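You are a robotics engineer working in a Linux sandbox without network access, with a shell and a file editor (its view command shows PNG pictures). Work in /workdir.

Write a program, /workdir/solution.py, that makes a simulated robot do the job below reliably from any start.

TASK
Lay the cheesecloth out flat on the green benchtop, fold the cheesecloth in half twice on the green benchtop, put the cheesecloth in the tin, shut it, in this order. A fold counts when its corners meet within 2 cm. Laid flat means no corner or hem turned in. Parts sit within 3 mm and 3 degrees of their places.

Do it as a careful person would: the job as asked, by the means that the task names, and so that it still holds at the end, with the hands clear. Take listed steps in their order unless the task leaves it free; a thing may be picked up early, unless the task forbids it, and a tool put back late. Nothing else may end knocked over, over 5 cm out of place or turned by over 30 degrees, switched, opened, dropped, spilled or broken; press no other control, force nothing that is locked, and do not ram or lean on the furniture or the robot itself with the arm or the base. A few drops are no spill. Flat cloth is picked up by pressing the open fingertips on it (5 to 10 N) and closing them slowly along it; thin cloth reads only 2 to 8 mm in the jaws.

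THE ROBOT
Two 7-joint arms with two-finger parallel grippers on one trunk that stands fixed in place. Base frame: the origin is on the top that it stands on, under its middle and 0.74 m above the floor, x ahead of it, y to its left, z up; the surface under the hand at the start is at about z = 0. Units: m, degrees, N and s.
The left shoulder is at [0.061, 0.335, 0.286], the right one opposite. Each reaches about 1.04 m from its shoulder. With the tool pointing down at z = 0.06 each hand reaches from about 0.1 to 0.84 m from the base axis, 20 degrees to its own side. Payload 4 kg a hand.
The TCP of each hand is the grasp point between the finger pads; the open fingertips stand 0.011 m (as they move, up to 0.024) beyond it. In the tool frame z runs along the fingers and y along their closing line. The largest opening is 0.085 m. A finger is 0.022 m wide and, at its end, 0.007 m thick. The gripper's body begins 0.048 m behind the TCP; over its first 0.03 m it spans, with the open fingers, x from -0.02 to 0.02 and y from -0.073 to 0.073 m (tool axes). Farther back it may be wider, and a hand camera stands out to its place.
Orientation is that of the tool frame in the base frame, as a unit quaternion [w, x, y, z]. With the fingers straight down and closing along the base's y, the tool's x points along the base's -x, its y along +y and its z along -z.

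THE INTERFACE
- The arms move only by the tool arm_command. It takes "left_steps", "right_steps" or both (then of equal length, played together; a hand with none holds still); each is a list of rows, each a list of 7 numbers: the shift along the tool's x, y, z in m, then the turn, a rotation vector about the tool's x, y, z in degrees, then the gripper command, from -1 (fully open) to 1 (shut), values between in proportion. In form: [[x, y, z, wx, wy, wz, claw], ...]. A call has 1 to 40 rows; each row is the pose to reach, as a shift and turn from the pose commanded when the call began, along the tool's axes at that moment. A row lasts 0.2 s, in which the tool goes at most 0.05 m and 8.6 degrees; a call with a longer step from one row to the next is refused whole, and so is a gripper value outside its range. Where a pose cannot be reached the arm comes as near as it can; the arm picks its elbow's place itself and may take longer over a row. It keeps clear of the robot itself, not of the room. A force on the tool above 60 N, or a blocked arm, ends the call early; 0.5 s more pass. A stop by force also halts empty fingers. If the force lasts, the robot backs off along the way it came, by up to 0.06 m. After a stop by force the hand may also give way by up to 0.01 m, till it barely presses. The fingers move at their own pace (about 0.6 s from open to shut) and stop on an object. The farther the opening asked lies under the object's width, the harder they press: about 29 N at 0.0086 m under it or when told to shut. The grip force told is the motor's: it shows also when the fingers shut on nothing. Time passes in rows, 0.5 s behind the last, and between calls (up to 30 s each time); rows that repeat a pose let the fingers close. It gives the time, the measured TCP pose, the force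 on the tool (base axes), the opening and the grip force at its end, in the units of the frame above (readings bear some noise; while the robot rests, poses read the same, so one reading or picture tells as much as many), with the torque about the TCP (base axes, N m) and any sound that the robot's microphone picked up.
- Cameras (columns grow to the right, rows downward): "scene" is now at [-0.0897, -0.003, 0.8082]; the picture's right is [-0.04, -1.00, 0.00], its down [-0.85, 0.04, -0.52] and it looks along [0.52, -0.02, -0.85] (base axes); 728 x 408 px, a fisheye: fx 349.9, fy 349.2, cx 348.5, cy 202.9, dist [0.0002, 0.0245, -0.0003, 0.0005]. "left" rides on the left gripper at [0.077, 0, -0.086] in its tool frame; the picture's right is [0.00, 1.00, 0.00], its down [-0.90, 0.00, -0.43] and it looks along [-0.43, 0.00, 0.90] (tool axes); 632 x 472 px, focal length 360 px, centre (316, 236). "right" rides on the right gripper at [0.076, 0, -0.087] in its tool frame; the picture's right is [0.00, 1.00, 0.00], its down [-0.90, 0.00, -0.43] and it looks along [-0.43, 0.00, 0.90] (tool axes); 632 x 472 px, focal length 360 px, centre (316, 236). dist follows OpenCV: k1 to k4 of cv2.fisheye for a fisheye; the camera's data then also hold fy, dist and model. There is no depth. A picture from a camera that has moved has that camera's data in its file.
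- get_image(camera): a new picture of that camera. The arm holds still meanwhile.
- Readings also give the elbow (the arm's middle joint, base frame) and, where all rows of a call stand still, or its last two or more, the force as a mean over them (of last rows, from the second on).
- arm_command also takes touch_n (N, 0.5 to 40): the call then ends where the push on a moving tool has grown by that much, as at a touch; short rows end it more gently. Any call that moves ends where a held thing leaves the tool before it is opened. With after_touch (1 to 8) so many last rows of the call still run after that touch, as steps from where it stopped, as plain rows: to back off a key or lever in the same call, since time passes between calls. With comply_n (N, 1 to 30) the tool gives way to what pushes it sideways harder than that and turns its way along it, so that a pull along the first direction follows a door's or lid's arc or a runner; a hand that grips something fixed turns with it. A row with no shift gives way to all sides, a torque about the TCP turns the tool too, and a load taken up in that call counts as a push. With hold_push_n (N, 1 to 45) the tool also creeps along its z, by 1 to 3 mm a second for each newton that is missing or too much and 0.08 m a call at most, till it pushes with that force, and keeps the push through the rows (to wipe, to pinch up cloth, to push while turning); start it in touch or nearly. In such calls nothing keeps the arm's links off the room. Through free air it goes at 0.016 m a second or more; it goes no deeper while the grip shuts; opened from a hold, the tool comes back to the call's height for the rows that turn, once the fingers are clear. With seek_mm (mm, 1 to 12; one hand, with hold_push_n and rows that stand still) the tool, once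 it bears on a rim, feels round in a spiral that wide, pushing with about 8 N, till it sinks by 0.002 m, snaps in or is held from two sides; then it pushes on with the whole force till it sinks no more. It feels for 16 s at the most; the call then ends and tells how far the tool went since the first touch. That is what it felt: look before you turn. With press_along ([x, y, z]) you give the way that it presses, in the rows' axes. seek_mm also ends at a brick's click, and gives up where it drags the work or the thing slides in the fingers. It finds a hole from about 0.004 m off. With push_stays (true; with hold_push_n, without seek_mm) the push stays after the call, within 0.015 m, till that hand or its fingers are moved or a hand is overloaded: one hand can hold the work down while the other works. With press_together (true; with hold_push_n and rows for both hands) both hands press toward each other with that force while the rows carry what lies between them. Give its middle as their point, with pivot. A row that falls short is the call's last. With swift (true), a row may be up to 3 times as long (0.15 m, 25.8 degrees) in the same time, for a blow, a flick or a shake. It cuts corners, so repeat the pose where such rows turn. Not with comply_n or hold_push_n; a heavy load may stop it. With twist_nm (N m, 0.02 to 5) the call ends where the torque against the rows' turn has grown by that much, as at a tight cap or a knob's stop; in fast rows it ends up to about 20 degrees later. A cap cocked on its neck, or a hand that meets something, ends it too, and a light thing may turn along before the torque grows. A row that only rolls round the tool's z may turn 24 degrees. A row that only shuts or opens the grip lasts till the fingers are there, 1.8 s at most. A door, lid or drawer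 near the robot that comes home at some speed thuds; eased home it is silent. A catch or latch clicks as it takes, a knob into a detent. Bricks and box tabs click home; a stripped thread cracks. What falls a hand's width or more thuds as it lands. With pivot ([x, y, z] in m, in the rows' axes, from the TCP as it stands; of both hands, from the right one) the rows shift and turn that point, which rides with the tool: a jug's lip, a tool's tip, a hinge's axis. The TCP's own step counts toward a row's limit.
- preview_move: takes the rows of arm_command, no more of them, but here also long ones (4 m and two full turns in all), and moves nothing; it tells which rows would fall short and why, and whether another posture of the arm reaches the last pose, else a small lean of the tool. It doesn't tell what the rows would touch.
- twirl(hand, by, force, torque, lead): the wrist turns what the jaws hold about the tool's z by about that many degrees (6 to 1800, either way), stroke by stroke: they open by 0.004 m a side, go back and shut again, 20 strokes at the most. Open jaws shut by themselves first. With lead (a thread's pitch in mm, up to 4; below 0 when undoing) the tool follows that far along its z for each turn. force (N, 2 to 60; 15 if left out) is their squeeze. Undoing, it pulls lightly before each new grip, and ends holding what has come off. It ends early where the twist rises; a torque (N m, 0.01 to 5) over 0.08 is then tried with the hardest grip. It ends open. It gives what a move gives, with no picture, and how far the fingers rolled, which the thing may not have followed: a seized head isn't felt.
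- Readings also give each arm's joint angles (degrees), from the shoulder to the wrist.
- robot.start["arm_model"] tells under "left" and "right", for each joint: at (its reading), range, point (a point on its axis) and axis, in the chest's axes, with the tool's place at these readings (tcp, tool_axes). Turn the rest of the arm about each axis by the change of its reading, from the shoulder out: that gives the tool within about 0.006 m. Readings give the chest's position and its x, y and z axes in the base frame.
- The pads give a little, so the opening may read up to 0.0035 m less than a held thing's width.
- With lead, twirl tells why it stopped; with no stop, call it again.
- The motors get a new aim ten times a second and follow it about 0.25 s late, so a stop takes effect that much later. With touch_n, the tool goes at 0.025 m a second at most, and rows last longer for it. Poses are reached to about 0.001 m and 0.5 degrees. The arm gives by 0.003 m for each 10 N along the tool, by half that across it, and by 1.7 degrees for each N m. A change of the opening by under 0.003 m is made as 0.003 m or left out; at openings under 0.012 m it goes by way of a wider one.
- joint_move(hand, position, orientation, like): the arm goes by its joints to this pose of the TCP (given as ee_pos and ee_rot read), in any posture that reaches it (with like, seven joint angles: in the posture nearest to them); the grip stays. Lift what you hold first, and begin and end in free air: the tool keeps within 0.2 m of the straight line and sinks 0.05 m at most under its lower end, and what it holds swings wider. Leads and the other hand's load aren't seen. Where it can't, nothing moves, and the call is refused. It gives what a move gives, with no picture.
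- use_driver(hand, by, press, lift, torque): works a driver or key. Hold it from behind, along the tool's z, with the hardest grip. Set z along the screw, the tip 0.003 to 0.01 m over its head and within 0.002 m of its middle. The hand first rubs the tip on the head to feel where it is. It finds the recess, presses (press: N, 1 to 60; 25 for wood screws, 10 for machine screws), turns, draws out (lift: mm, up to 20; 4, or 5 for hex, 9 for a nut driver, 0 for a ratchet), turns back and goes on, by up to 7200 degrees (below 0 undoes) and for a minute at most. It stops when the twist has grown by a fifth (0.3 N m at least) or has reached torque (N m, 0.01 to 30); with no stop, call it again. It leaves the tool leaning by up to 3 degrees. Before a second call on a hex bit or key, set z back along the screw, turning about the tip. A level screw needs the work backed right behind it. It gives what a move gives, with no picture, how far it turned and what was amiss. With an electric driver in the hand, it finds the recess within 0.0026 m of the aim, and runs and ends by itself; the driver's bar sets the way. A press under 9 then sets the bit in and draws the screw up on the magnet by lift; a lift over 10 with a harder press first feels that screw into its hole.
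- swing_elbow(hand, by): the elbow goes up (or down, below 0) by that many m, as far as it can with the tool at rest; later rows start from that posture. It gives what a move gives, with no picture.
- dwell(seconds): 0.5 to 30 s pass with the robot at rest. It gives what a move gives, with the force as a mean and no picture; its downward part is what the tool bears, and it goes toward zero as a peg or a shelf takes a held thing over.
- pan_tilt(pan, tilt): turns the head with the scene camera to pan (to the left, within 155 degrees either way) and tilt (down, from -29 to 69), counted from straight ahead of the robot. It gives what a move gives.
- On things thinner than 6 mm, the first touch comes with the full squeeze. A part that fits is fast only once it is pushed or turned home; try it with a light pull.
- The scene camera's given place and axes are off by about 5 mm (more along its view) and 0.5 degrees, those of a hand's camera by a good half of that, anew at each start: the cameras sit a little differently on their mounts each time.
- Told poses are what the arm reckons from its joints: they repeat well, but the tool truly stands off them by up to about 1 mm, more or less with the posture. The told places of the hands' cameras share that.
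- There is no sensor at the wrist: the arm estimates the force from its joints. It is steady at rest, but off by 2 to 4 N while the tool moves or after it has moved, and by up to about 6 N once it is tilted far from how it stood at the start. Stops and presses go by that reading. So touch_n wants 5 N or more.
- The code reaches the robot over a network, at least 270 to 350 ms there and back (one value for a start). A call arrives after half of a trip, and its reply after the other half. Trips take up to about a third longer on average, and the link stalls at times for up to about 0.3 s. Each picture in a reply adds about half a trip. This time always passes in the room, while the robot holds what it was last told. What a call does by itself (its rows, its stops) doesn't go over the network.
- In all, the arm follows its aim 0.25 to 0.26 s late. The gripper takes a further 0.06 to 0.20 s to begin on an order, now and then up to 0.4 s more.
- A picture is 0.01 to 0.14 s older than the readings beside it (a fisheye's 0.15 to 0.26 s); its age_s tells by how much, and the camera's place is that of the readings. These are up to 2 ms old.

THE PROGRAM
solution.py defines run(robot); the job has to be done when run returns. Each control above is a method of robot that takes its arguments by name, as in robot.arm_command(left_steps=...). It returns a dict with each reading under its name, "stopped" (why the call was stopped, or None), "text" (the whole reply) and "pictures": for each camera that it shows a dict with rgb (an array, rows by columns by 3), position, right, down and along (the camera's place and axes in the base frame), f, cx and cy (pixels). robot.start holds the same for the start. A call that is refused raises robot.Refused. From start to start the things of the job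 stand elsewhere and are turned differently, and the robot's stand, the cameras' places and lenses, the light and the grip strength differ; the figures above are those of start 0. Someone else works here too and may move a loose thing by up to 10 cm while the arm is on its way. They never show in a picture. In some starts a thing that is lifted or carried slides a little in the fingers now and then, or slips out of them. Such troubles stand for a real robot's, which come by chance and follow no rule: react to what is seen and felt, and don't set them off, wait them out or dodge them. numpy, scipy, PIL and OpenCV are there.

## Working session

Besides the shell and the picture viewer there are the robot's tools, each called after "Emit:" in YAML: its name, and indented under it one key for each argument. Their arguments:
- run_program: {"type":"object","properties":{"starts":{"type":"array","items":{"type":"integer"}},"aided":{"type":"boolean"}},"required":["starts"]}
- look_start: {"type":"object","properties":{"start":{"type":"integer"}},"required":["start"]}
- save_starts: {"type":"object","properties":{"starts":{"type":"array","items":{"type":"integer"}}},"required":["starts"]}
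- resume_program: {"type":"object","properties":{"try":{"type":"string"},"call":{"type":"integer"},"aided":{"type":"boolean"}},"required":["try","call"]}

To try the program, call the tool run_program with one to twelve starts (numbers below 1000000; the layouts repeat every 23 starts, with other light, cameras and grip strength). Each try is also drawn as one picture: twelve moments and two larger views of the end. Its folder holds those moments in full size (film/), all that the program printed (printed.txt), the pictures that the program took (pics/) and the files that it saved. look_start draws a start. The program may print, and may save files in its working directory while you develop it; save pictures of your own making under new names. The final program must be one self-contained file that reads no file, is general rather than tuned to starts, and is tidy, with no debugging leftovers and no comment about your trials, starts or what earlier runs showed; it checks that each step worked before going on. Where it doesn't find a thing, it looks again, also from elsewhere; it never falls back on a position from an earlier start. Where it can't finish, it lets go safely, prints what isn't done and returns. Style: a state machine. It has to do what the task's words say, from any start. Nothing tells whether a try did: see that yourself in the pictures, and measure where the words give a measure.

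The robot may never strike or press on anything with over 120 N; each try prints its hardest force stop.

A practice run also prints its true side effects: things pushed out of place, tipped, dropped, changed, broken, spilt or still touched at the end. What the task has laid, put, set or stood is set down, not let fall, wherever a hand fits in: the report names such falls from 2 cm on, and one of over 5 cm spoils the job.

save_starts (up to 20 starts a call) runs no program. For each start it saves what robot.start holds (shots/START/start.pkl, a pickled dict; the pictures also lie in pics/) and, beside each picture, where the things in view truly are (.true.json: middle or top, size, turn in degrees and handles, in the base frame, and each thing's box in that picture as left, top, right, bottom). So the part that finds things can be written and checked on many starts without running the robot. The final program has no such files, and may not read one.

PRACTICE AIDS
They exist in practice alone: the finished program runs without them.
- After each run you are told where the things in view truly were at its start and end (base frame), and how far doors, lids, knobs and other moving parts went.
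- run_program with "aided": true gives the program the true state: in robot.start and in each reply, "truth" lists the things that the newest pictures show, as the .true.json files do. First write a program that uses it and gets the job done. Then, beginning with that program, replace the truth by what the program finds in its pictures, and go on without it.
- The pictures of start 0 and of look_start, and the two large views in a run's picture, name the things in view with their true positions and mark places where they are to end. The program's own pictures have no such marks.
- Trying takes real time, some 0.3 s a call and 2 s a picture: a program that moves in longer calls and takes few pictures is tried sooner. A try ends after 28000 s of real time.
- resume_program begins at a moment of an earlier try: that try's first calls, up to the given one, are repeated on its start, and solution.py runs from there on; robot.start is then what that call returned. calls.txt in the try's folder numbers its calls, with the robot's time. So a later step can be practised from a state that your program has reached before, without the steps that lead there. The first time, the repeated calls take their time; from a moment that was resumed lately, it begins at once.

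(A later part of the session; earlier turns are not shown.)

```bash
cd /workdir; cat src/3_plan.py
```

```text
# ---------------------------------------------------------------- planning

BITE, HEM_MARGIN, SIDE_MARGIN = 0.031, 0.006, 0.015
HEM_DROP, DIAGONAL_DROP, FOLDED_DROP = CLOTH - BITE, 0.26, (CLOTH - BITE) / 2
NARROWEST_HOLD, WIDEST_HOLD = 0.22, 0.43
LID_ROOM = 0.035


@dataclass
class Pinch:
    """An open hand on the cloth, and the anchor, where its fingers meet when they are shut.

    At a hem the outer finger starts beside the cloth and ploughs all layers against the inner
    one. With top_only both fingers start on the cloth and gather its top layer alone.
    """
    pose: Pose
    anchor: np.ndarray
    inward: float
    cost: float
    top_only: bool


def pinches_at(hand, anchor, inward, bite=BITE, top_only=False, tilt=3.0, centred=False):
    """The ways in which a hand can pinch at the anchor, closing along the inward heading.

    The tilt lowers the outer finger, or below 0 the inner one.
    """
    way, gap = direction(inward), bite + HEM_MARGIN
    centre, lean = (anchor, 0 * way) if top_only or centred else (anchor - way * gap / 2, -tilt * way)
    options = [eased(hand, Pose(centre, 0.0, yaw, gap, lean)) for yaw in yaw_choices(hand, centre, inward + 90, 180)]
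    return [Pinch(pose, anchor, inward, cost, top_only) for cost, pose in options]


def strokes_at(hand, edge, outward, reach):
    """The ways to iron up to an edge: a pinch in reverse, whose inner finger pins the cloth."""
    return pinches_at(hand, edge - reach * direction(outward), outward + 180, reach, tilt=-1.5)


def fingers_fit(pinch, eyes):
    """Whether the fingers come down on the benchtop and clear of the tin and the lid."""
    along, across = direction(pinch.inward), leftward(direction(pinch.inward))

    def footprint(half_length, half_width):
        return np.array([pinch.pose.xy + a * half_length * along + b * half_width * across
                         for a, b in ((1, 1), (-1, 1), (-1, -1), (1, -1))])

    half = pinch.pose.gap / 2
    return (depth_inside(eyes.bench, footprint(half + 0.002, 0.003)).min() > 0
            and clearance(footprint(half + 0.028, 0.02 + length(pinch.pose.lean) * 0.0008), eyes.tin.outline()) > 0
            and clearance(footprint(half + 0.015, 0.016), eyes.lid.outline()) > 0)


def leaned_apart(pinches):
    """The pinches with the wrists leaned away from each other as far as they need, and the cost of it all."""
    options = []
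    for angle in (0, 8, 16, 24):
        poses = {}
        for hand, pinch in pinches.items():
            way = direction(pinch.pose.yaw)
            away = pinch.anchor - np.mean([other.anchor for other in pinches.values()], axis=0)
            poses[hand] = pinch.pose.but(lean=np.add(pinch.pose.lean, way * angle * np.sign(way @ away)))
        tight = crowding(poses)
        costs = [tight] + [strain(hand, pose) + length(pose.lean) * 0.015 for hand, pose in poses.items()]
        options.append((costs, {hand: replace(pinches[hand], pose=pose) for hand, pose in poses.items()}))
        if tight == 0:
            break
    return min(options, key=lambda option: total(option[0]))


def total(costs):
    """The cost of several demands together; without end where one of them cannot be met."""
    return sum(cost ** 2 for cost in costs) if max(costs) < 1 else math.inf


def touchdown(drop, run):
    return ((run, drop + 0.05), (run - 0.005, drop + 0.016), (max(run - 0.125, drop - 0.04), drop - 0.034),
            (0.5 * drop, 0.44 * drop), (0.19 * drop, 0.125 * drop), (0.06 * drop, 0.012), (0.0, 0.006))


@dataclass
class Workplace:
    """Where the flat cloth is to lie, the way it is laid, and the run-up that the arms allow."""
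    centre: np.ndarray
    yaw: float
    run_up: float

    def point(self, ahead, left):
        return self.centre + ahead * direction(self.yaw) + left * direction(self.yaw + 90)

    def outline(self):
        return square(self.centre, self.yaw, CLOTH)

    def stages(self, drop=HEM_DROP):
        """Laying cloth that hangs by that drop: how far the hands are from their goal, and how high.

        The free hem touches down on a shallow slope, so that it trails and is not tucked under.
        """
        return touchdown(drop, min(self.run_up, drop + 0.15))

    def holding(self, hand, span, yaw, stage):
        """The cost and the pose of a hand at a stage of the laying, that span from the other hand."""
        back, z = stage
        return eased(hand, Pose(self.point(CLOTH / 2 - BITE - back, SIDE[hand] * span / 2), z, yaw, 0.0), z < 0.1)

    def reach_costs(self):
        """What it costs the arms to hang the cloth up here and to pinch its near and its far corners."""
        costs = []
        for back, z in (self.stages()[0], (CLOTH - 2 * BITE, 0.0), (0.0, 0.0)):
            spots = {hand: self.point(CLOTH / 2 - BITE - back, SIDE[hand] * (CLOTH / 2 - SIDE_MARGIN)) for hand in HANDS}
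            options = {hand: easiest(hand, Pose(spots[hand], z, self.yaw + 90, 0.0), 180, z < 0.1) for hand in HANDS}
            costs += [cost for cost, _ in options.values()] + [crowding({hand: options[hand][1] for hand in HANDS})]
        return costs


def workplaces(eyes):
    """Places for the flat cloth, by the room round them and the ease of reach. The lid may have to make way."""
    roomy = []
    for x, y, yaw in itertools.product(np.arange(0.28, 0.56, 0.015), np.arange(-0.18, 0.19, 0.02), range(-45, 46, 15)):
        place = Workplace(np.array([x, y]), float(yaw), 0.0)
        outline = place.outline()
        edge = ramp(depth_inside(eyes.bench, outline).min(), 0.045, 0.012)
        near_tin = ramp(clearance(outline, eyes.tin.outline()), 0.08, 0.025) if edge < 1 else 1
        if near_tin < 1:
            near_lid = ramp(clearance(outline, eyes.lid.outline()), 0.06, LID_ROOM)
            near_posts = max(ramp(length(place.point(-0.16, SIDE[hand] * 0.16) - SHOULDER[hand][:2]), 0.27, 0.1)
                             for hand in HANDS)
            room = edge ** 2 + near_tin ** 2 + 0.3 * min(near_lid, 1) + 0.02 * near_lid + abs(yaw) / 70 + 8 * y ** 2
            roomy.append((room + near_posts ** 2, room, place))
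    rated = []
    for _, room, place in sorted(roomy, key=lambda entry: entry[0])[:60]:
        for run_up in (0.43, 0.40, 0.37, 0.34):
            option = replace(place, run_up=run_up)
            costs = np.array(option.reach_costs())
            rated.append((room + (costs ** 2).sum() + 10 * ramp(costs.max(), 0.9, 1.9) + 5 * (0.43 - run_up), option))
            if costs[:3].max() < 0.3:
                break
    return [place for _, place in sorted(rated, key=lambda entry: entry[0])]


def tip_pinches(hand, tip, sense, top_only):
    """The ways to pinch a tip. A square one is pinched across the hem that follows (sense 1) or precedes it."""
    turn = sense * max(0.0, 45 - max(0.0, abs(tip.opening - 90) - 10))
    depth = 0.05 if top_only else 0.035 + 0.015 * ramp(tip.opening, 70, 40)
    anchor = tip.xy + depth * direction(tip.inward + 0.42 * turn)
    return pinches_at(hand, anchor, tip.inward + turn, top_only=top_only)


def hem_doubt(cloth, tips, start, end):
    """How unlikely it is that two tips, the end anticlockwise from the start, are the ends of one hem."""
    arc = (end.arc - start.arc) % cloth.girth
    passed = [tip.merit for tip in tips if 0 < (tip.arc - start.arc) % cloth.girth < arc]
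    usual = min(CLOTH, cloth.girth / 4)
    return (2 - start.merit - end.merit + 0.6 * max(passed + [0.0]) + ramp(arc, usual + 0.04, usual + 0.22)
            + ramp(arc / usual, 0.8, 0.25) + ramp(length(end.xy - start.xy), CLOTH + 0.015, CLOTH + 0.07))


def best_hem_grip(cloth, place, eyes, bias, top_only):
    """The two-handed grip on the tips that most likely end one hem: the pinches and the yaws to lay it with.

    bias(start, end) adds to the doubt about two tips, and top_only(tip) tells how to pinch one.
    Laying the cloth turned over leaves the pinched pleats on top, where they can be ironed.
    """
    tips = cloth.tips()[:8]
    light = [top_only(tip) for tip in tips]
    unturned = 0.15 + ramp(cloth.area / CLOTH ** 2, 0.6, 0.95)

    def reachable(hand, k, sense):
        return [pinch for pinch in tip_pinches(hand, tips[k], sense, light[k]) if fingers_fit(pinch, eyes)]

    best = math.inf, None
    for doubt, first, second in sorted((hem_doubt(cloth, tips, tips[a], tips[b]) + bias(tips[a], tips[b]), a, b)
                                       for a, b in itertools.permutations(range(len(tips)), 2)):
        if doubt > best[0]:
            break
        for turned_over in (True, False):
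            left, right = ((first, 1), (second, -1)) if turned_over else ((second, -1), (first, 1))
            for pair in itertools.product(reachable("left", *left), reachable("right", *right)):
                cost, grip = hem_grip(dict(zip(HANDS, pair)), place, turned_over)
                best = min(best, (doubt + cost + (0 if turned_over else unturned), grip), key=lambda option: option[0])
    return best[1]


def hem_grip(pinches, place, turned_over):
    """The cost of lifting and laying the cloth with these pinches, and the grip."""
    apart = pinches["left"].anchor - pinches["right"].anchor
    swing = abs(wrap(heading(apart) - place.yaw - 90))
    if swing > 115 or max(pinch.cost for pinch in pinches.values()) > 1:
        return math.inf, None
    costs, pinches = leaned_apart(pinches)
    inward, span = place.yaw + (0 if turned_over else 180), max(length(apart), NARROWEST_HOLD)
    yaws, hang = {}, {}
    for hand, pinch in pinches.items():
        wanted = pinch.pose.yaw + wrap(inward - pinch.inward)
        middle = easiest_yaw(hand, place.point(0.0, SIDE[hand] * span / 2))
        yaws[hand] = float(np.clip(wanted, middle - 135, middle + 135))
        (high, hang[hand]), (low, _) = (place.holding(hand, span, yaws[hand], place.stages()[k]) for k in (0, -1))
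        costs += [high, low, abs(wanted - yaws[hand]) / 60]
    costs.append(max(crowding({hand: between(pinches[hand].pose, hang[hand], share) for hand in HANDS})
                     for share in (0.25, 0.5, 0.75, 1)))
    return 0.4 * total(costs) + (swing / 180) ** 2, (pinches, yaws)


@dataclass
class Doubling:
    """A way to fold: the pinches on the middle line, the way ahead, and how far ahead the crease ends."""
    cost: float
    pinches: dict
    ahead: np.ndarray
    finish: float

    def path(self):
        """The poses in which the hands lift the cloth, take it back, and lay it down ahead."""
        stages = touchdown(FOLDED_DROP, FOLDED_DROP + 0.14)
        return [{hand: pinch.pose.shifted((self.finish - back) * self.ahead, z=z, gap=0.0) for hand, pinch in self.pinches.items()}
                for back, z in ((self.finish, stages[0][1]), *stages)]


def doublings(corners, side, eyes):
    """The ways to fold so that the half at this side of the cloth comes to lie underneath."""
    middles = np.roll([(a + b) / 2 for a, b in sides(corners)], -side, axis=0)
    along = unit(middles[1] - middles[3])
    ahead, options = -leftward(along), []
    for hands in (HANDS, HANDS[::-1]):
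        choices = [[pinch for pinch in pinches_at(hand, anchor, heading(ahead), FOLD_BITE, centred=True) if fingers_fit(pinch, eyes)]
                   for hand, anchor in zip(hands, (middles[1] - FOLD_SIDE * along, middles[3] + FOLD_SIDE * along))]
        for pair, finish in itertools.product(itertools.product(*choices), (0.09, 0.12, 0.15)):
            costs, pinches = leaned_apart(dict(zip(hands, pair)))
            option = Doubling(0.0, pinches, ahead, finish)
            for poses in (option.path()[1], option.path()[-1]):
                costs = costs + [crowding(poses)] + [strain(hand, pose) for hand, pose in poses.items()]
            options.append(replace(option, cost=total(costs) + finish))
    return options


@dataclass
class Fold:
    """A way to fold: the pinches, the poses where they let go, and where the cloth will then lie."""
    cost: float
    pinches: dict
    goals: dict
    bite: float
    targets: np.ndarray
    across: np.ndarray
    centre: np.ndarray


def fold_grips(lifted, targets, spots, bite, eyes):
    """The cheapest pinches on the hem between the lifted corners, with the poses that lay it on the targets.

    Spots tells for each hand at what share of the hem it pinches. Returns the cost, the pinches and the poses.
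    """
    across = unit(targets.mean(axis=0) - lifted.mean(axis=0))
    choices = []
    for hand, share in spots.items():
        anchor, goal = (ends[0] + share * (ends[1] - ends[0]) + sign * bite * across
                        for ends, sign in ((lifted, 1), (targets, -1)))
        choices.append([(hand, pinch, *eased(hand, Pose(goal, 0.0, pinch.pose.yaw, 0.0)))
                        for pinch in pinches_at(hand, anchor, heading(across), bite) if fingers_fit(pinch, eyes)])
    options = [(math.inf, None, None)]
    for choice in itertools.product(*choices):
        pinches, goals = {hand: pinch for hand, pinch, _, _ in choice}, {hand: goal for hand, _, _, goal in choice}
        costs = [cost for _, pinch, end, _ in choice for cost in (pinch.cost, end)]
        costs += [crowding({hand: pinch.pose for hand, pinch in pinches.items()}), crowding(goals)]
        options.append((total(costs), pinches, goals))
    return min(options, key=lambda option: option[0])


def knob_pose(lid, yaw, lean):
    """The open hand round the knob of a lid, leaning toward its yaw."""
    knob = lid.centre - 0.02 * np.array(lid.slope)
    return Pose(knob - direction(yaw) * 0.019 * math.sin(math.radians(lean)),
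                lid.z + 0.005 + abs(lean) * 0.0002 + 0.03 * length(lid.slope), yaw, 0.075, direction(yaw) * lean)


def lid_grip(hand, lid, goal):
    """The cheapest grip that takes the lid to the goal: its cost, its first pose and its last."""
    options = []
    turn = wrap(goal.yaw - lid.yaw, 90)
    for lean in (0, 10, -10, 20, -20):
        for yaw in yaw_choices(hand, lid.centre, lid.yaw, 22.5):
            start, end = knob_pose(lid, yaw, lean), knob_pose(goal, yaw + turn, lean)
            cost = max(strain(hand, start), strain(hand, end)) + abs(lean) * 0.025 + 2 * abs(direction(yaw) @ lid.slope)
            options.append((cost + abs(yaw - easiest_yaw(hand, lid.centre)) / 2000, start, end))
        if min(option[0] for option in options) < 0.25:
            break
    return min(options, key=lambda option: option[0])


def lid_move(eyes, keep_clear, to_hand=None):
    """A hand and a near, free spot for the lid, which to_hand must reach if it is given. None if there is none."""
    def reach(hand, lid):
        return easiest(hand, knob_pose(lid, 0.0, 0), 60)[0]

    posts = [square(foot, 0.0, 0.1) for foot in (np.zeros(2), *(SHOULDER[hand][:2] for hand in HANDS))]
    along, across = eyes.bench[1] - eyes.bench[0], eyes.bench[3] - eyes.bench[0]
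    spots = []
    for a, b in itertools.product(*(np.arange(LID / 2 - 0.015, length(way) - LID / 2 + 0.02, 0.015)
                                    for way in (along, across))):
        spot = Box(eyes.bench[0] + a * unit(along) + b * unit(across), heading(along), LID, LID_PLATE)
        cramp = max(ramp(depth_inside(eyes.bench, spot.outline()).min(), 0.02, -0.025),
                    *(ramp(clearance(spot.outline(), other), 0.05, 0.01)
                      for other in (eyes.tin.outline(), *posts, *keep_clear)))
        remote = ramp(length(spot.centre - SHOULDER[to_hand][:2]), 0.56, 0.8) if to_hand else 0.0
        spots += [(cramp ** 2 + remote + length(spot.centre - eyes.lid.centre), spot)] if cramp < 1 else []
    taking, options = {hand: reach(hand, eyes.lid) for hand in HANDS}, []
    for (cost, spot), hand in itertools.product(sorted(spots, key=lambda entry: entry[0]), HANDS):
        if taking[hand] < 1 and all(cost < option[0] for option in options):
            effort = total([taking[hand], reach(hand, spot), reach(to_hand or hand, spot)])
            options += [(cost + 2 * effort, hand, spot)] if effort < math.inf else []
    return min(options, key=lambda option: option[0])[1:] if options else None
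```

```bash
cd /workdir; sed -n 1,420p src/4_job.py
```

```text
# ---------------------------------------------------------------- the job

FLAT, HALF = (0.338, 0.368), (0.16, 0.192)
EMPTY = 0.0006
STEPS = ("lay the cloth flat", "fold it once", "fold it again", "put it in the tin", "shut the tin")


class Job:
    """The state machine: each state is a method that returns the next one, or None at the end."""

    VISITS = {"survey": 6, "make_room": 6, "inspect": 24, "spread": 12, "unfold": 5, "iron": 8, "fold_once": 3, "fold_again": 3,
              "stow": 2, "check_tin": 12, "take_out": 5, "bring_lid": 16, "shut": 10, "check_lid": 10, "finish": 2}

    def __init__(self, robot):
        self.robot = robot
        self.arms = Arms(robot)
        self.eyes = Eyes(robot, self.arms)
        self.dice = np.random.default_rng(0)
        self.visits = Counter()
        self.done = 0
        self.folds = []
        self.place = self.cloth = self.corners = self.expected = self.open_corner = None
        self.flaws, self.ironings = [], 0
        self.last_held, self.held_a_hem = None, False
        self.best_area, self.stalls = 0.0, 0

    def run(self):
        state = self.survey
        while state:
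            name = state.__name__
            self.visits[name] += 1
            try:
                if self.visits[name] > self.VISITS[name]:
                    raise Stuck(f"'{name}' was tried too often")
                state = state()
            except (Setback, self.robot.Refused) as trouble:
                print(f"{name}: {trouble}")
                self.let_go()
                state = self.after(trouble)
            except Stuck as trouble:
                self.let_go()
                print(f"Stopped, as {trouble}. Not done: {', '.join(STEPS[self.done:])}.")
                return

    def after(self, trouble):
        """The state that looks at things anew after a setback."""
        if isinstance(trouble, Lost) or (self.place is None and self.done < 4):
            return self.survey
        return self.bring_lid if self.done >= 4 else self.inspect

    # ------------------------------------------------------------ states

    def survey(self):
        eyes = self.eyes
        eyes.survey()
        if self.done >= 4:
            return self.bring_lid
        self.place, self.cloth = None, eyes.search_cloth()
        if eyes.hand is None:
            eyes.calibrate()
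        eyes.tin, _ = eyes.measure(eyes.tin, False, eyes.hand)
        return self.make_room

    def make_room(self):
        """Choose where to spread the cloth, and move the lid aside if it lies there."""
        eyes = self.eyes
        heap = [bounding_rectangle(self.cloth.outline)] if self.cloth else []
        for place in workplaces(eyes)[::2]:
            free = clearance(place.outline(), eyes.lid.outline()) > LID_ROOM
            move = None if free else lid_move(eyes, [square(place.centre, place.yaw, CLOTH + 2 * LID_ROOM), *heap])
            if free or move:
                if move:
                    self.move_lid(*move, heap)
                self.place = place
                self.expected = (self.cloth.centre, place.yaw) if self.cloth else None
                return self.inspect
        raise Stuck("there is no room to lay the cloth flat")

    def inspect(self):
        """Look at the cloth and choose the step that its shape calls for."""
        cloth = self.cloth = self.look_at_cloth()
        if cloth is None:
            return self.check_tin
        shapes = ((FLAT, FLAT, self.fold_once), (FLAT, HALF, self.fold_again), (HALF, HALF, self.stow))
        for count, (long_side, short_side, state) in enumerate(shapes[:len(self.folds) + 1]):
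            self.corners = cloth.shaped(long_side, short_side)
            if self.corners is None or depth_inside(self.eyes.bench, self.corners).min() < 0:
                continue
            self.folds = self.folds[:count]
            self.flaws = cloth.flaws(self.corners)
            if not self.flaws:
                self.done, self.best_area = count + 1, 0.0
                return state
            if self.ironings < 2:
                return self.iron
        packet = len(self.folds) == 2 and cloth.area < 0.4 * CLOTH ** 2
        self.open_corner = sum(self.folds) if packet else None
        self.folds, self.done = [], 0
        return self.unfold if packet else self.spread

    def unfold(self):
        """A packet that has turned out badly is opened by the top one of its loose corners."""
        tip = max(self.cloth.tips(), key=lambda tip: tip.xy @ self.open_corner)
        options = [(pinch.cost, hand, pinch) for hand in HANDS for pinch in tip_pinches(hand, tip, 0, True)
                   if pinch.cost < 1 and fingers_fit(pinch, self.eyes)]
        if not options:
            return self.spread
        self.expected, self.last_held = (self.place.centre, self.place.yaw), None
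        self.pull_out(*min(options, key=lambda option: option[0])[1:])
        return self.inspect

    def spread(self):
        """Hang the cloth up by two tips and lay it down; tips that were hidden come out that way.

        Chance has the more say in the choice of tips the longer the cloth has not come out any wider.
        """
        self.stalls = 0 if self.cloth.area > self.best_area + 0.008 else self.stalls + 1
        self.best_area, self.ironings = max(self.best_area, self.cloth.area), 0
        layered = 0.36 < self.cloth.area / CLOTH ** 2 < 0.62

        def was_held(tip):
            return self.last_held is not None and np.linalg.norm(self.last_held - tip.xy, axis=1).min() < 0.07

        def bias(start, end):
            known = (-1.0 if self.held_a_hem else 1.5) if was_held(start) and was_held(end) else 0.0
            return known + 0.1 * min(self.stalls, 4) * self.dice.standard_normal()

        def top_only(tip):
            if was_held(tip):
                return layered and self.held_a_hem
            return layered and self.stalls > 0 and 65 < tip.opening < 130 and self.dice.random() < 0.7

        grip = best_hem_grip(self.cloth, self.place, self.eyes, bias, top_only)
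        self.expected, self.last_held, self.held_a_hem = (self.place.centre, self.place.yaw), None, False
        if grip is None or self.stalls % 6 == 5:
            self.pull_out(*self.single_pinch())
        else:
            self.pinch(grip[0])
            self.lay(grip[1])
        return self.inspect

    def iron(self):
        """Stroke turned corners and hems outward."""
        self.ironings += 1
        for edge, outward in self.flaws:
            options = [(stroke.cost + length(edge - SHOULDER[hand][:2]), hand, stroke) for hand in HANDS
                       for stroke in strokes_at(hand, edge, outward, 0.072) if stroke.cost < 1 and fingers_fit(stroke, self.eyes)]
            if options:
                _, hand, stroke = min(options, key=lambda option: option[0])
                self.approach({hand: stroke.pose.but(xy=stroke.anchor, gap=0.0)})
                self.stroke({hand: stroke})
        return self.inspect

    def fold_once(self):
        """Both hands lift the cloth by its middle line, so that it hangs double, and lay it down."""
        outward = [-leftward(unit(b - a)) for a, b in sides(self.corners)]
        if FOLD_KIND == "L":
            share = FOLD_SIDE / CLOTH
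            k = int(np.argmax(outward @ direction(self.place.yaw)))
            return self.fold([self.fold_option(k, dict(zip(hands, (share, 1 - share))), L_BITE) for hands in (HANDS, HANDS[::-1])], 0.10, L_REST)
        return self.double_over(doublings(self.corners, int(np.argmin(outward @ direction(self.place.yaw))), self.eyes))

    def fold_again(self):
        """One hand carries a short side over to the other, toward the tin if it can."""
        return self.double_over([option for k, (a, b) in enumerate(sides(self.corners)) if length(b - a) < 0.75 * CLOTH
                                 for option in doublings(self.corners, k, self.eyes)])

    def double_over(self, options):
        fold = min(options, key=lambda option: option.cost, default=None)
        if fold is None or fold.cost == math.inf:
            print("no way to fold")
            self.folds, self.done = [], 0
            return self.spread
        self.pinch(fold.pinches)
        self.folds.append(-fold.ahead)
        self.expected, self.ironings = (self.corners.mean(axis=0) + (fold.finish - 0.07) * fold.ahead, heading(fold.ahead)), 0
        self.last_held, self.held_a_hem = None, False
        *path, last = fold.path()
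        self.carry(*(Leg(poses, 0.02) for poses in path), Leg(last, 0.01))
        self.release(HANDS, MID_SWEEP * fold.ahead)
        return self.inspect

    def stow(self):
        """Hang the packet up by a corner and draw it down into the tin, along the tin's diagonal."""
        eyes, arms, hand = self.eyes, self.arms, self.eyes.hand
        centre = self.corners.mean(axis=0)
        corner = max(self.corners, key=lambda point: STOW_SIGN * (point - centre) @ sum(self.folds))
        inward, half, bite = heading(centre - corner), CLOTH / 2 / math.sqrt(2), STOW_BITE
        options = []
        for pinch, k in itertools.product(pinches_at(hand, corner + bite * direction(inward), inward, bite), range(4)):
            way = eyes.tin.yaw + 45 + 90 * k
            turn = wrap(way + STOW_TURN - inward)
            path = [eased(hand, Pose(eyes.tin.centre + ahead * direction(way), z, pinch.pose.yaw + turn, 0.0), z < 0.1)
                    for ahead, z in ((0.01 - half, 0.30), (0.01 - half, 0.23), (0.05 - half, 0.16), (0.0, 0.087),
                                     (half - bite - 0.01, 0.03), (half - bite + 0.005, 0.014))]
            cost = pinch.cost ** 2 + max(cost for cost, _ in path) ** 2 + abs(turn) / 1000
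            options.append((cost, pinch, [pose for _, pose in path], direction(way)))
        _, pinch, path, way = min(options, key=lambda option: option[0])
        self.pinch({hand: pinch})
        held = arms.pose[hand].but(lean=(0.0, 0.0))
        self.carry(Leg({hand: held.shifted(0.04 * direction(inward), z=0.15)}, 0.02),
                   Leg({hand: eased(hand, held.shifted(0.1 * direction(inward), z=0.30), False)[1]}, 0.02),
                   Leg({hand: path[0]}, 0.025, arc=True), Leg({hand: path[0]}, rows=3))
        self.carry(*(Leg({hand: pose}, 0.015) for pose in path[1:]))
        self.release([hand], STOW_SWEEP * way, 0.07)
        return self.check_tin

    def check_tin(self):
        """See whether the folded cloth lies inside the tin."""
        eyes = self.eyes
        eyes.tin, view = eyes.measure(eyes.tin, False, eyes.hand)
        self.cloth = find_cloth_in_tin(view, eyes.tin)
        outside = eyes.cloth_in(view, eyes.tin.centre, 0.22, 0.001)
        if self.cloth is None or outside is not None:
            self.expected = None
            return self.inspect
        if len(self.folds) == 2 and self.cloth.area > 0.8 * CLOTH ** 2 / 4:
            self.done = 4
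            return self.bring_lid
        return self.take_out

    def take_out(self):
        """The cloth lies in the tin, but not folded: back onto the benchtop with it."""
        self.folds, self.done, self.best_area = [], 0, 0.0
        hand, tin = self.eyes.hand, self.eyes.tin
        anchor = tin.centre + (self.cloth.centre - tin.centre) * min(1.0, 0.06 / length(self.cloth.centre - tin.centre))
        self.expected = self.place.centre, self.place.yaw
        self.pull_out(hand, min(pinches_at(hand, anchor, tin.yaw, top_only=True), key=lambda pinch: pinch.cost))
        return self.inspect

    def bring_lid(self):
        """Get the lid onto the benchtop within reach of the hand at the tin."""
        eyes = self.eyes
        on_tin = clearance(eyes.lid.outline(), eyes.tin.outline()) < 0.005
        effort = max(lid_grip(eyes.hand, eyes.lid, self.seat())[0], viewpoint(eyes.hand, eyes.lid.centre, LID_PLATE + 0.42, eyes.lid.yaw, 90.0)[0])
        if not on_tin and effort < 0.5 + 0.05 * self.visits["bring_lid"]:
            return self.shut
        move = lid_move(eyes, [], eyes.hand)
        if move is None:
            raise Stuck("the lid is out of reach")
        self.move_lid(*move, [])
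        return self.check_tin if on_tin else self.bring_lid

    def shut(self):
        """Measure the tin and the lid with the same camera, and lower the one into the other."""
        eyes, hand = self.eyes, self.eyes.hand
        eyes.tin, _ = eyes.measure(eyes.tin, False, hand)
        eyes.lid, _ = eyes.measure(eyes.lid, True, hand)
        if lid_grip(hand, eyes.lid, self.seat())[0] > 1.5:
            return self.bring_lid
        self.carry_lid(hand, self.seat(), TIN_RIM + 0.01)
        return self.check_lid

    def check_lid(self):
        """See whether the lid sits level, low and square in the tin."""
        eyes, seat = self.eyes, self.seat()
        lid = eyes.lid = eyes.measure(eyes.lid, True, eyes.hand)[0]
        if (length(lid.centre - seat.centre) > 0.008 or abs(wrap(lid.yaw - seat.yaw, 90)) > 3
                or lid.z > seat.z + 0.0035 or lid.tilt() > 1.2):
            raise Setback("the lid does not sit in the tin")
        self.done = 5
        return self.finish

    def finish(self):
        with suppress(Setback):
            self.arms.travel({hand: rest_pose(hand) for hand in HANDS})
        print("Done: the cloth is folded twice and lies in the shut tin.")

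    # ------------------------------------------------------------ handling the cloth

    def look_at_cloth(self):
        """The cloth as a hand camera sees it from above, or None where it is not on the benchtop."""
        eyes, cloth = self.eyes, None
        for attempt in range(4):
            if self.expected is None:
                cloth = eyes.search_cloth()
                if cloth is None:
                    return None
                self.expected = cloth.centre, self.place.yaw
            centre, yaw = self.expected
            height = (0.6, 0.5, 0.42)[len(self.folds)] if attempt == 0 else 0.62
            view = eyes.look_down(centre, height, yaw, 180.0)
            if eyes.boxes_moved(view):
                raise Lost("the tin or the lid has moved")
            cloth = eyes.cloth_in(view, centre, 0.36, 0.001)
            if cloth and (cloth.whole or attempt >= 2):
                return cloth
            if cloth:
                a, b, c, _ = bounding_rectangle(cloth.outline)
                self.expected = (a + c) / 2, heading(min(b - a, c - b, key=length))
            else:
                self.expected = None
        return cloth

    def approach(self, poses):
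        """Bring these hands over their poses, and the other one out of the way."""
        idle = {hand: rest_pose(hand) for hand in HANDS if hand not in poses}
        self.arms.travel({**idle, **{hand: pose.but(z=0.065) for hand, pose in poses.items()}})

    def pinch(self, pinches):
        """Press the open fingers on the cloth, close them along it, and make sure that they hold it."""
        arms = self.arms
        self.approach({hand: pinch.pose for hand, pinch in pinches.items()})
        arms.move({hand: pinch.pose.but(z=0.006) for hand, pinch in pinches.items()}, touch=14)
        if max(arms.pose[hand].z for hand in pinches) > 0.035:
            raise Setback("the fingers met something above the cloth")
        push = 5 if any(pinch.top_only for pinch in pinches.values()) else PUSH
        arms.send([arms.all(pinches)] * 4, hold_push_n=push)
        arms.send([{hand: arms.pose[hand].shifted((pinch.anchor - pinch.pose.xy) * share, gap=pinch.pose.gap * (1 - share))
                    for hand, pinch in pinches.items()} for share in (*np.linspace(0, 1, CLOSE_ROWS + 1)[1:], 1.0)], hold_push_n=push)
        arms.lift(pinches, 0.02)
        if min(map(arms.opening, pinches)) < EMPTY:
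            raise Setback("the fingers closed on nothing")

    def carry(self, *legs):
        """Move with a load, which must stay in the fingers."""
        hands = {hand for leg in legs for hand in leg.poses}
        if not self.arms.move(*legs, watch=True) or min(map(self.arms.opening, hands)) < EMPTY:
            raise Setback("the load slipped out of the fingers")

    def release(self, hands, sweep, height=0.04):
        """Open the fingers and tip the pleat that they held outward."""
        opened = self.arms.all(hands, gap=0.03)
        swept = {hand: pose.shifted(sweep) for hand, pose in opened.items()}
        self.arms.move(Leg(opened, rows=2), Leg(swept, 0.008), {hand: pose.but(z=height) for hand, pose in swept.items()})

    def put_down(self, hands, outward, bite, sweep, reach):
        """Let go of a hem that reaches outward from the fingers by the bite, and iron it."""
        strokes = {}
        for hand in hands:
            pose = self.arms.pose[hand]
            options = strokes_at(hand, pose.xy + (bite + 0.2 * sweep) * outward, heading(outward), reach)
            stroke = min(options, key=lambda option: abs(option.pose.yaw - pose.yaw))
            if reach and abs(stroke.pose.yaw - pose.yaw) < 45 and stroke.cost < 1 and fingers_fit(stroke, self.eyes):
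                strokes[hand] = stroke
        self.release(hands, sweep * outward)
        if strokes:
            self.stroke(strokes)

    def stroke(self, strokes):
        """Press the shut fingers on the cloth and open them so that only the outer one moves."""
        arms = self.arms
        shut = {hand: stroke.pose.but(xy=stroke.anchor, gap=0.0) for hand, stroke in strokes.items()}
        arms.move(Leg({hand: pose.but(z=0.04) for hand, pose in shut.items()}, rows=3),
                  Leg({hand: pose.but(z=0.007) for hand, pose in shut.items()}, 0.015))
        arms.send([arms.all(strokes)] * 4, hold_push_n=8)
        arms.send([{hand: arms.pose[hand].shifted((stroke.pose.xy - stroke.anchor) * share, gap=stroke.pose.gap * share,
                                                  z=arms.pose[hand].z - retreat(stroke.pose.gap * share))
                    for hand, stroke in strokes.items()} for share in (*np.linspace(0.125, 1, 8), 1.0)], hold_push_n=8)
        arms.lift(strokes, 0.04)

    def lay(self, yaws):
        """Hang the cloth up, draw it taut between the hands, and lay it down away from the robot."""
        arms, place = self.arms, self.place

        def poses(span, stage):
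            return {hand: place.holding(hand, span, yaws[hand], stage)[1] for hand in HANDS}

        def held_span():
            return length(arms.pose["left"].xy - arms.pose["right"].xy)

        top = place.stages()[0]
        room = min(clearance(place.outline(), box.outline()) for box in (self.eyes.tin, self.eyes.lid))
        widest = next((span for span in np.arange(min(WIDEST_HOLD, CLOTH + 2 * room - 0.06), CLOTH, -0.02)
                       if all(place.holding(hand, span, yaws[hand], top)[0] < 0.8 for hand in HANDS)), CLOTH)
        self.carry(Leg(arms.all(z=0.1), 0.025))
        if held_span() < NARROWEST_HOLD:
            apart = unit(arms.pose["left"].xy - arms.pose["right"].xy) * (NARROWEST_HOLD - held_span()) / 2
            if not arms.move(Leg({hand: arms.pose[hand].shifted(SIDE[hand] * apart) for hand in HANDS}, 0.004), touch=8):
                self.open_and_rise(["right"], 0.04, 0.03)
                arms.travel({"right": rest_pose("right")})
                return self.trail("left")
        self.carry(Leg(poses(np.clip(held_span() - 0.008, NARROWEST_HOLD, widest), top), 0.03))
        span = widest if arms.move(Leg(poses(widest, top), 0.004), touch=6) else held_span() - 0.006
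        a_hem = span < CLOTH - 0.005
        self.carry(*(Leg(poses(span, stage), 0.025 if stage[0] else 0.01)
                     for stage in place.stages(HEM_DROP if a_hem else DIAGONAL_DROP)))
        self.last_held = np.array([arms.pose[hand].xy for hand in HANDS])
        self.put_down(HANDS, direction(place.yaw), BITE, LAY_SWEEP, LAY_REACH if a_hem else 0)

    def single_pinch(self):
        """A hand and a good tip for it alone, or else the middle of the cloth."""
        options = [(pinch.cost - tip.merit + 0.2 * self.dice.standard_normal(), hand, pinch) for tip in self.cloth.tips()
                   for hand in HANDS for pinch in tip_pinches(hand, tip, 0, self.stalls % 2 == 1)]
        options += [(pinch.cost + 2, hand, pinch) for hand in HANDS for inward in (0, 90)
                    for pinch in pinches_at(hand, self.cloth.centre, inward, top_only=True)]
        options = [option for option in options if option[2].cost < 1.2 and fingers_fit(option[2], self.eyes)]
        if not options:
            raise Stuck("the cloth is out of reach")
        return min(options, key=lambda option: option[0])[1:]

    def pull_out(self, hand, pinch):
        """Hang the cloth up by one point and trail it slantwise over the workplace."""
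        self.pinch({hand: pinch})
        self.trail(hand)

    def trail(self, hand):
        middle = easiest_yaw(hand, self.place.centre)
        yaw = float(np.clip(self.arms.pose[hand].yaw, middle - 90, middle + 90))
        path = [eased(hand, Pose(self.place.point(ahead, SIDE[hand] * left), z, yaw, 0.0), z < 0.1)[1]
                for ahead, left, z in ((-0.13, -0.15, 0.40), (0.0, 0.0, 0.2), (0.1, 0.13, 0.04), (0.12, 0.15, 0.008))]
        self.carry(Leg({hand: eased(hand, self.arms.pose[hand].but(z=0.3, lean=(0.0, 0.0)), False)[1]}, 0.03),
                   Leg({hand: path[0]}, 0.03, arc=True), *(Leg({hand: pose}, 0.025) for pose in path[1:]))
        self.release([hand], 0.02 * direction(self.place.yaw))

    def fold_option(self, side, spots, bite):
        """The fold that carries that side of the cloth over to the opposite one."""
        lifted, targets = self.corners[[side, (side + 1) % 4]], self.corners[[(side + 3) % 4, (side + 2) % 4]]
        return Fold(*fold_grips(lifted, targets, spots, bite, self.eyes), bite, targets,
                    across=unit(targets.mean(axis=0) - lifted.mean(axis=0)),
                    centre=0.25 * lifted.mean(axis=0) + 0.75 * targets.mean(axis=0))

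    def fold(self, options, height, rest):
        """Carry the pinched hem over in a low arc, and let it go at the height of the layers under it."""
        fold = min(options, key=lambda option: option.cost)
        if fold.cost == math.inf:
            self.folds, self.done = [], 0
            return self.spread
```

```bash
cd /workdir; sed -n 421,900p src/4_job.py; cat dev/variant.py; cat dev/9_dev.py; cat dev/build.sh
```

```text
        self.pinch(fold.pinches)
        self.folds.append(fold.across)
        self.expected, self.ironings = (fold.centre, heading(fold.across)), 0
        self.last_held, self.held_a_hem = fold.targets, len(self.folds) == 1
        start = self.arms.all(fold.pinches)
        self.carry(*(Leg({hand: between(start[hand], fold.goals[hand], share).but(z=z) for hand in start}, step)
                     for share, z, step in ((0.03, 0.02, 0.01), (0.2, 0.7 * height, 0.02), (0.5, height, 0.02),
                                            (0.8, 0.6 * height, 0.02), (0.97, rest + 0.014, 0.02), (1.0, rest, 0.007))))
        self.put_down(fold.pinches, fold.across, fold.bite, FOLD_SWEEP, FOLD_REACH)
        return self.inspect

    # ------------------------------------------------------------ handling the lid

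    def seat(self):
        """The lid as it lies in the shut tin."""
        return replace(self.eyes.tin, size=LID, z=TIN_RIM + LID_PLATE - LID_PLUG, slope=(0.0, 0.0))

    def move_lid(self, hand, spot, obstacles):
        """Put the lid on a free spot, carrying it no higher than the things on the way demand."""
        eyes = self.eyes
        eyes.lid, _ = eyes.measure(eyes.lid, True, hand)
        _, start, end = lid_grip(hand, eyes.lid, spot)
        way = [between(start, end, share, SHOULDER[hand][:2]) for share in np.linspace(0, 1, 15)]
        free = all(clearance(square(pose.xy, eyes.lid.yaw + pose.yaw - start.yaw, LID), other) > 0.005
                   for pose in way for other in (eyes.tin.outline(), *obstacles))
        self.carry_lid(hand, spot, 0.015 if free else 0.075)

    def carry_lid(self, hand, goal, height):
        """Take the lid by its knob, carry it with its underside at that height, and set it down at the goal."""
        arms, eyes = self.arms, self.eyes
        _, start, end = lid_grip(hand, eyes.lid, goal)
        arms.travel({hand: start.but(z=start.z + 0.042)})
        if not arms.move({hand: start}, touch=14):
            raise Setback("the fingers met something at the knob")
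        arms.move(Leg({hand: start.but(gap=KNOB + 0.01)}), Leg({hand: start.but(gap=0.0)}, rows=2))
        if abs(arms.opening(hand) - KNOB) > 0.004:
            raise Setback("the knob is not between the fingers")
        start, end = start.but(gap=0.0), end.but(gap=0.0)
        above = max(end.z - goal.z + LID_PLATE + height, start.z + 0.012)
        try:
            self.carry(Leg({hand: start.but(z=above)}, 0.015), Leg({hand: end.but(z=above)}, 0.025, arc=True),
                       Leg({hand: end.but(z=min(above, end.z + 0.014))}, 0.015, rows=3))
        except Setback:
            eyes.lid = replace(eyes.lid, centre=arms.pose[hand].xy, yaw=eyes.lid.yaw + arms.pose[hand].yaw - start.yaw)
            raise
        eyes.lid = goal
        arms.move(Leg({hand: end.but(z=end.z - 0.001)}, 0.003), touch=20)
        self.open_and_rise([hand], 0.075, 0.1)

    # ------------------------------------------------------------ letting go

    def open_and_rise(self, hands, gap, by):
        self.arms.move(Leg(self.arms.all(hands, gap=gap), rows=2), within=1.0)
        self.arms.lift(hands, by)

    def let_go(self):
        """Lower whatever the hands hold until it rests, open them and lift them clear."""
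        arms = self.arms
        try:
            for hand in HANDS:
                if arms.gap[hand] == 0 and arms.opening(hand) > EMPTY and arms.pose[hand].z > 0.015:
                    arms.move({hand: arms.pose[hand].but(z=min(arms.pose[hand].z, 0.12))}, within=1.0)
                    arms.move({hand: arms.pose[hand].but(z=0.012)}, touch=14, within=1.0)
            for hand in HANDS:
                if arms.pose[hand].z < 0.13 or arms.gap[hand] == 0:
                    self.open_and_rise([hand], max(arms.gap[hand], arms.opening(hand) + 0.03), max(0.0, 0.13 - arms.pose[hand].z))
        except (Setback, self.robot.Refused) as trouble:
            print(f"letting go: {trouble}")


LAY_SWEEP, LAY_REACH, FOLD_BITE, MID_SWEEP = 0.02, 0.062, 0.031, 0.0
PUSH, CLOSE_ROWS, FOLD_KIND, L_BITE, L_REST = 14, 4, 'mid', 0.013, 0.012
FOLD_SIDE, FOLD_OFF, FOLD_SWEEP, FOLD_REACH = 0.015, 0.0, 0.02, 0.062
STOW_SIGN, STOW_BITE, STOW_TURN, STOW_SWEEP = 1, 0.05, 180, 0.02


def run(robot):
    Job(robot).run()
import random
_rng = random.Random()
def _vary(name, **choices):
    old = getattr(Job, name)
    def new(self, *a, **k):
        picked = {n: _rng.choice(c) for n, c in choices.items()}
        keep = {n: globals()[n] for n in picked}
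        globals().update(picked); say("  VARY", name, picked)
        try: return old(self, *a, **k)
        finally: globals().update(keep)
    new.__name__ = name; setattr(Job, name, new)
_k = claim("b44")
_vary("fold_once", FOLD_KIND=[["L", "mid"][_k % 2]], FOLD_BITE=[0.031, 0.044], CLOSE_ROWS=[4, 8], FOLD_REACH=[0])
_vary("fold_again", FOLD_BITE=[0.031, 0.044], CLOSE_ROWS=[4, 8], MID_SWEEP=[0, 0.02])
_vary("stow", STOW_TURN=[[0, 180][_k // 2 % 2]], STOW_SWEEP=[[0, 0.02][_k // 2 % 2]])
def bring_lid(self): raise Stuck("enough")
Job.bring_lid = bring_lid
_inspect = Job.inspect
def inspect(self):
    if time.time() - T0 > 800: raise Stuck("enough")
    return _inspect(self)
Job.inspect = inspect


# ================================================================ development only
import os, time, traceback, json, pickle
_log = open("log.txt", "w")
def say(*a): print(*a, file=_log, flush=True)
def _r(a, n=3): return np.round(np.asarray(a, float), n).tolist()
def claim(name):
    for i in range(1000):
        try: os.mkdir('/tmp/claim_%s_%d' % (name, i)); return i
        except FileExistsError: pass
class Spy:
    def __init__(s, robot): s.r = robot; s.start = robot.start; s.Refused = robot.Refused; s.truth = {}; s.t = 0; s.n = 0; s.keep(robot.start)
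    def keep(s, r):
        s.t = r.get("t", s.t)
        for a in r.get("truth", []) or []: s.truth[a["name"]] = a
    def __getattr__(s, name):
        def call(**k):
            try: r = getattr(s.r, name)(**k)
            except s.Refused as e: say("    REFUSED", name, k.get("hand"), e); raise
            s.keep(r); s.n += 1
            if name == "arm_command":
                hs = [h for h in HANDS if h + "_steps" in k]
                say("    #%d t=%.1f rows=%d" % (s.n, r["t"], len(k[hs[0] + "_steps"])), {a: b for a, b in k.items() if "steps" not in a} or "", (r["stopped"] or "")[:70],
                    *[(h[0], _r(r[h + "_ee_pos"]), _r(r[h + "_force"], 0), r[h + "_opening"], [round(r[h + "_joint angles"][q]) for q in (0, 1, 2)]) for h in hs], *[l[:200] for l in r["text"].split("\n") if "out of reach" in l or "short" in l])
            else: say("    #%d" % s.n, name, {a: _r(b) if isinstance(b, list) else b for a, b in k.items()})
            return r
        return call
def cloth_truth():
    c = SPY.truth.get("cheesecloth")
    return c and {k: c.get(k) for k in ("own_corners", "lies_open", "top_z")}
def wrap_method(cls, name, before=None, after=None):
    old = getattr(cls, name)
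    def new(self, *a, **k):
        if before: before(self, *a, **k)
        r = old(self, *a, **k)
        if after: after(self, r, *a, **k)
        return r
    new.__name__ = name; setattr(cls, name, new)
_shots = [0]
def draw_cloth(cloth, tag, marks=()):
    im = np.exp(np.dstack([cloth.seen.light + cloth.seen.not_red - cloth.seen.not_blue, cloth.seen.light + cloth.seen.not_red + 0.27, cloth.seen.light])) * 90
    im = np.ascontiguousarray(np.uint8(np.clip(im * cloth.seen.valid[..., None], 0, 255))); g = cloth.grid
    pt = lambda p: tuple(map(int, g.cells(p)))
    for t in cloth.tips()[:8]: cv2.circle(im, pt(t.xy), int(4 + 8 * max(0, t.merit)), (0, 255, 255), 1)
    c = cloth_truth()
    for p in (c["own_corners"] if c else []): cv2.drawMarker(im, pt(p[:2]), (0, 0, 255), cv2.MARKER_CROSS, 9, 1)
    for h, p in marks:
        d = direction(p.inward) * p.pose.gap / 2; cv2.line(im, pt(p.pose.xy - d), pt(p.pose.xy + d), (255, 0, 0) if h == "left" else (255, 255, 0), 3)
    im = np.ascontiguousarray(im[::-1, ::-1].transpose(1, 0, 2)); k = (len(im) - 560) // 2
    cv2.imwrite("v%02d_%s.png" % (_shots[0], tag), im[k:-k, k:-k] if k > 0 else im)
def describe(cloth):
    try:
        q = cloth.corners()
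        say("  SHAPE area %.4f whole %s sides %s blunt %s wavy %.4f creases %d corners %s" % (cloth.area, cloth.whole, _r([length(b - a) for a, b in sides(q)], 4), _r(cloth.blunting(q)), cloth.waviness(q), len(cloth.creases(0.006)), _r(q)))
    except Exception as e: say("  SHAPE area %.4f" % cloth.area, e)
    say("  TRUE", json.dumps(cloth_truth()))
def after_look(job, cloth):
    _shots[0] += 1
    if cloth:
        describe(cloth); draw_cloth(cloth, "cloth")
        pickle.dump(dict(outline=cloth.outline, truth=cloth_truth(), bench=job.eyes.bench, tin=vars(job.eyes.tin), lid=vars(job.eyes.lid), place=vars(job.place), folds=job.folds,
                         origin=cloth.grid.origin, step=cloth.grid.step, values=np.float16(cloth.seen.values), valid=cloth.seen.valid), open("c%02d.pkl" % _shots[0], "wb"))
def after_measure(eyes, r, box, is_lid, hand):
    b = r[0]; t = SPY.truth.get("blue tin lid" if is_lid else "tin")
    say("  BOX", "lid" if is_lid else "tin", hand, _r(b.centre, 4), "z %.4f tilt %.2f" % (b.z, b.tilt()), t and ("err", _r((b.centre - t["centre"][:2]) * 1000, 1), round(wrap(b.yaw - t["yaw"], 90), 2), "true", t["centre"], t.get("tilt")))
def after_tin(job, r):
    _shots[0] += 1
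    if job.cloth: describe(job.cloth); draw_cloth(job.cloth, "tin")
for _n in Job.VISITS: wrap_method(Job, _n, before=lambda job, _n=_n: say("STATE", _n, "t=%.1f" % SPY.t, "real=%.0f" % (time.time() - T0)))
wrap_method(Job, "look_at_cloth", after=after_look)
wrap_method(Job, "check_tin", after=after_tin)
wrap_method(Job, "pinch", before=lambda job, p: (draw_cloth(job.cloth, "cloth", p.items()), say("  PINCH", [(h, _r(x.anchor), round(x.inward), round(x.pose.yaw), _r(x.pose.lean, 0), round(x.cost, 2), x.top_only) for h, x in p.items()])))
wrap_method(Job, "release", before=lambda job, *a: say("  HELD", json.dumps(cloth_truth())))
wrap_method(Job, "make_room", after=lambda job, r: say("  PLACE", job.place, "bench", _r(job.eyes.bench), "mount", {h: _r(m, 4) for h, m in job.eyes.mount.items()}, "lid", job.eyes.lid, SPY.truth.get("green benchtop")))
wrap_method(Eyes, "measure", after=after_measure)
_print = print
def print(*a, **k):
    if "file" not in k: say("PRINT", *a)
    else: _print(*a, **k)
def run(robot):
    global SPY, T0
    SPY, T0 = Spy(robot), time.time()
    exec(open("/workdir/dev/variant.py").read(), globals())
    try: globals().get("experiment", lambda r: Job(r).run())(SPY)
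    except Exception: say("CRASH", traceback.format_exc())
    say("END t=%.1f real=%.0f" % (SPY.t, time.time() - T0), json.dumps(cloth_truth()), SPY.truth.get("blue tin lid"), SPY.truth.get("tin"))
def setup(robot, run):
    """A job as it stood in that earlier try, from its log."""
    text = open("/workdir/runs/%s/log.txt" % run).read(); line = [l for l in text.split("\n") if "PLACE" in l][-1]
    job = Job(robot); e = job.eyes; array = np.array
    job.place = eval(re.search(r"Workplace\(.*?run_up=[\d.]+\)", line).group(0)); e.bench = np.array(eval(re.search(r"bench (\[\[.*?\]\])", line).group(1)))
    e.mount = {h: np.array(m) for h, m in eval(re.search(r"mount (\{.*?\})", line).group(1)).items()}; e.hand = list(e.mount)[0]
    e.lid = eval(re.search(r"lid (Box\(.*?slope=.*?\)\))", line).group(1))
    t = [a for a in json.load(open("/workdir/shots/%d/pics/000_scene.true.json" % (int(run.split("start")[1]) % 23)))["things"] if a["name"] == "tin"][0]
    e.tin = Box(np.array(t["centre"][:2]), t["yaw"], TIN, TIN_RIM); job.expected = job.place.centre, job.place.yaw
    return job
#!/bin/bash
cd /workdir; if [ "$1" = final ]; then cat src/[1-4]_*.py > solution.py; else cat src/[1-4]_*.py dev/9_dev.py > solution.py; fi; python3 -m py_compile solution.py && wc -l solution.py
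```

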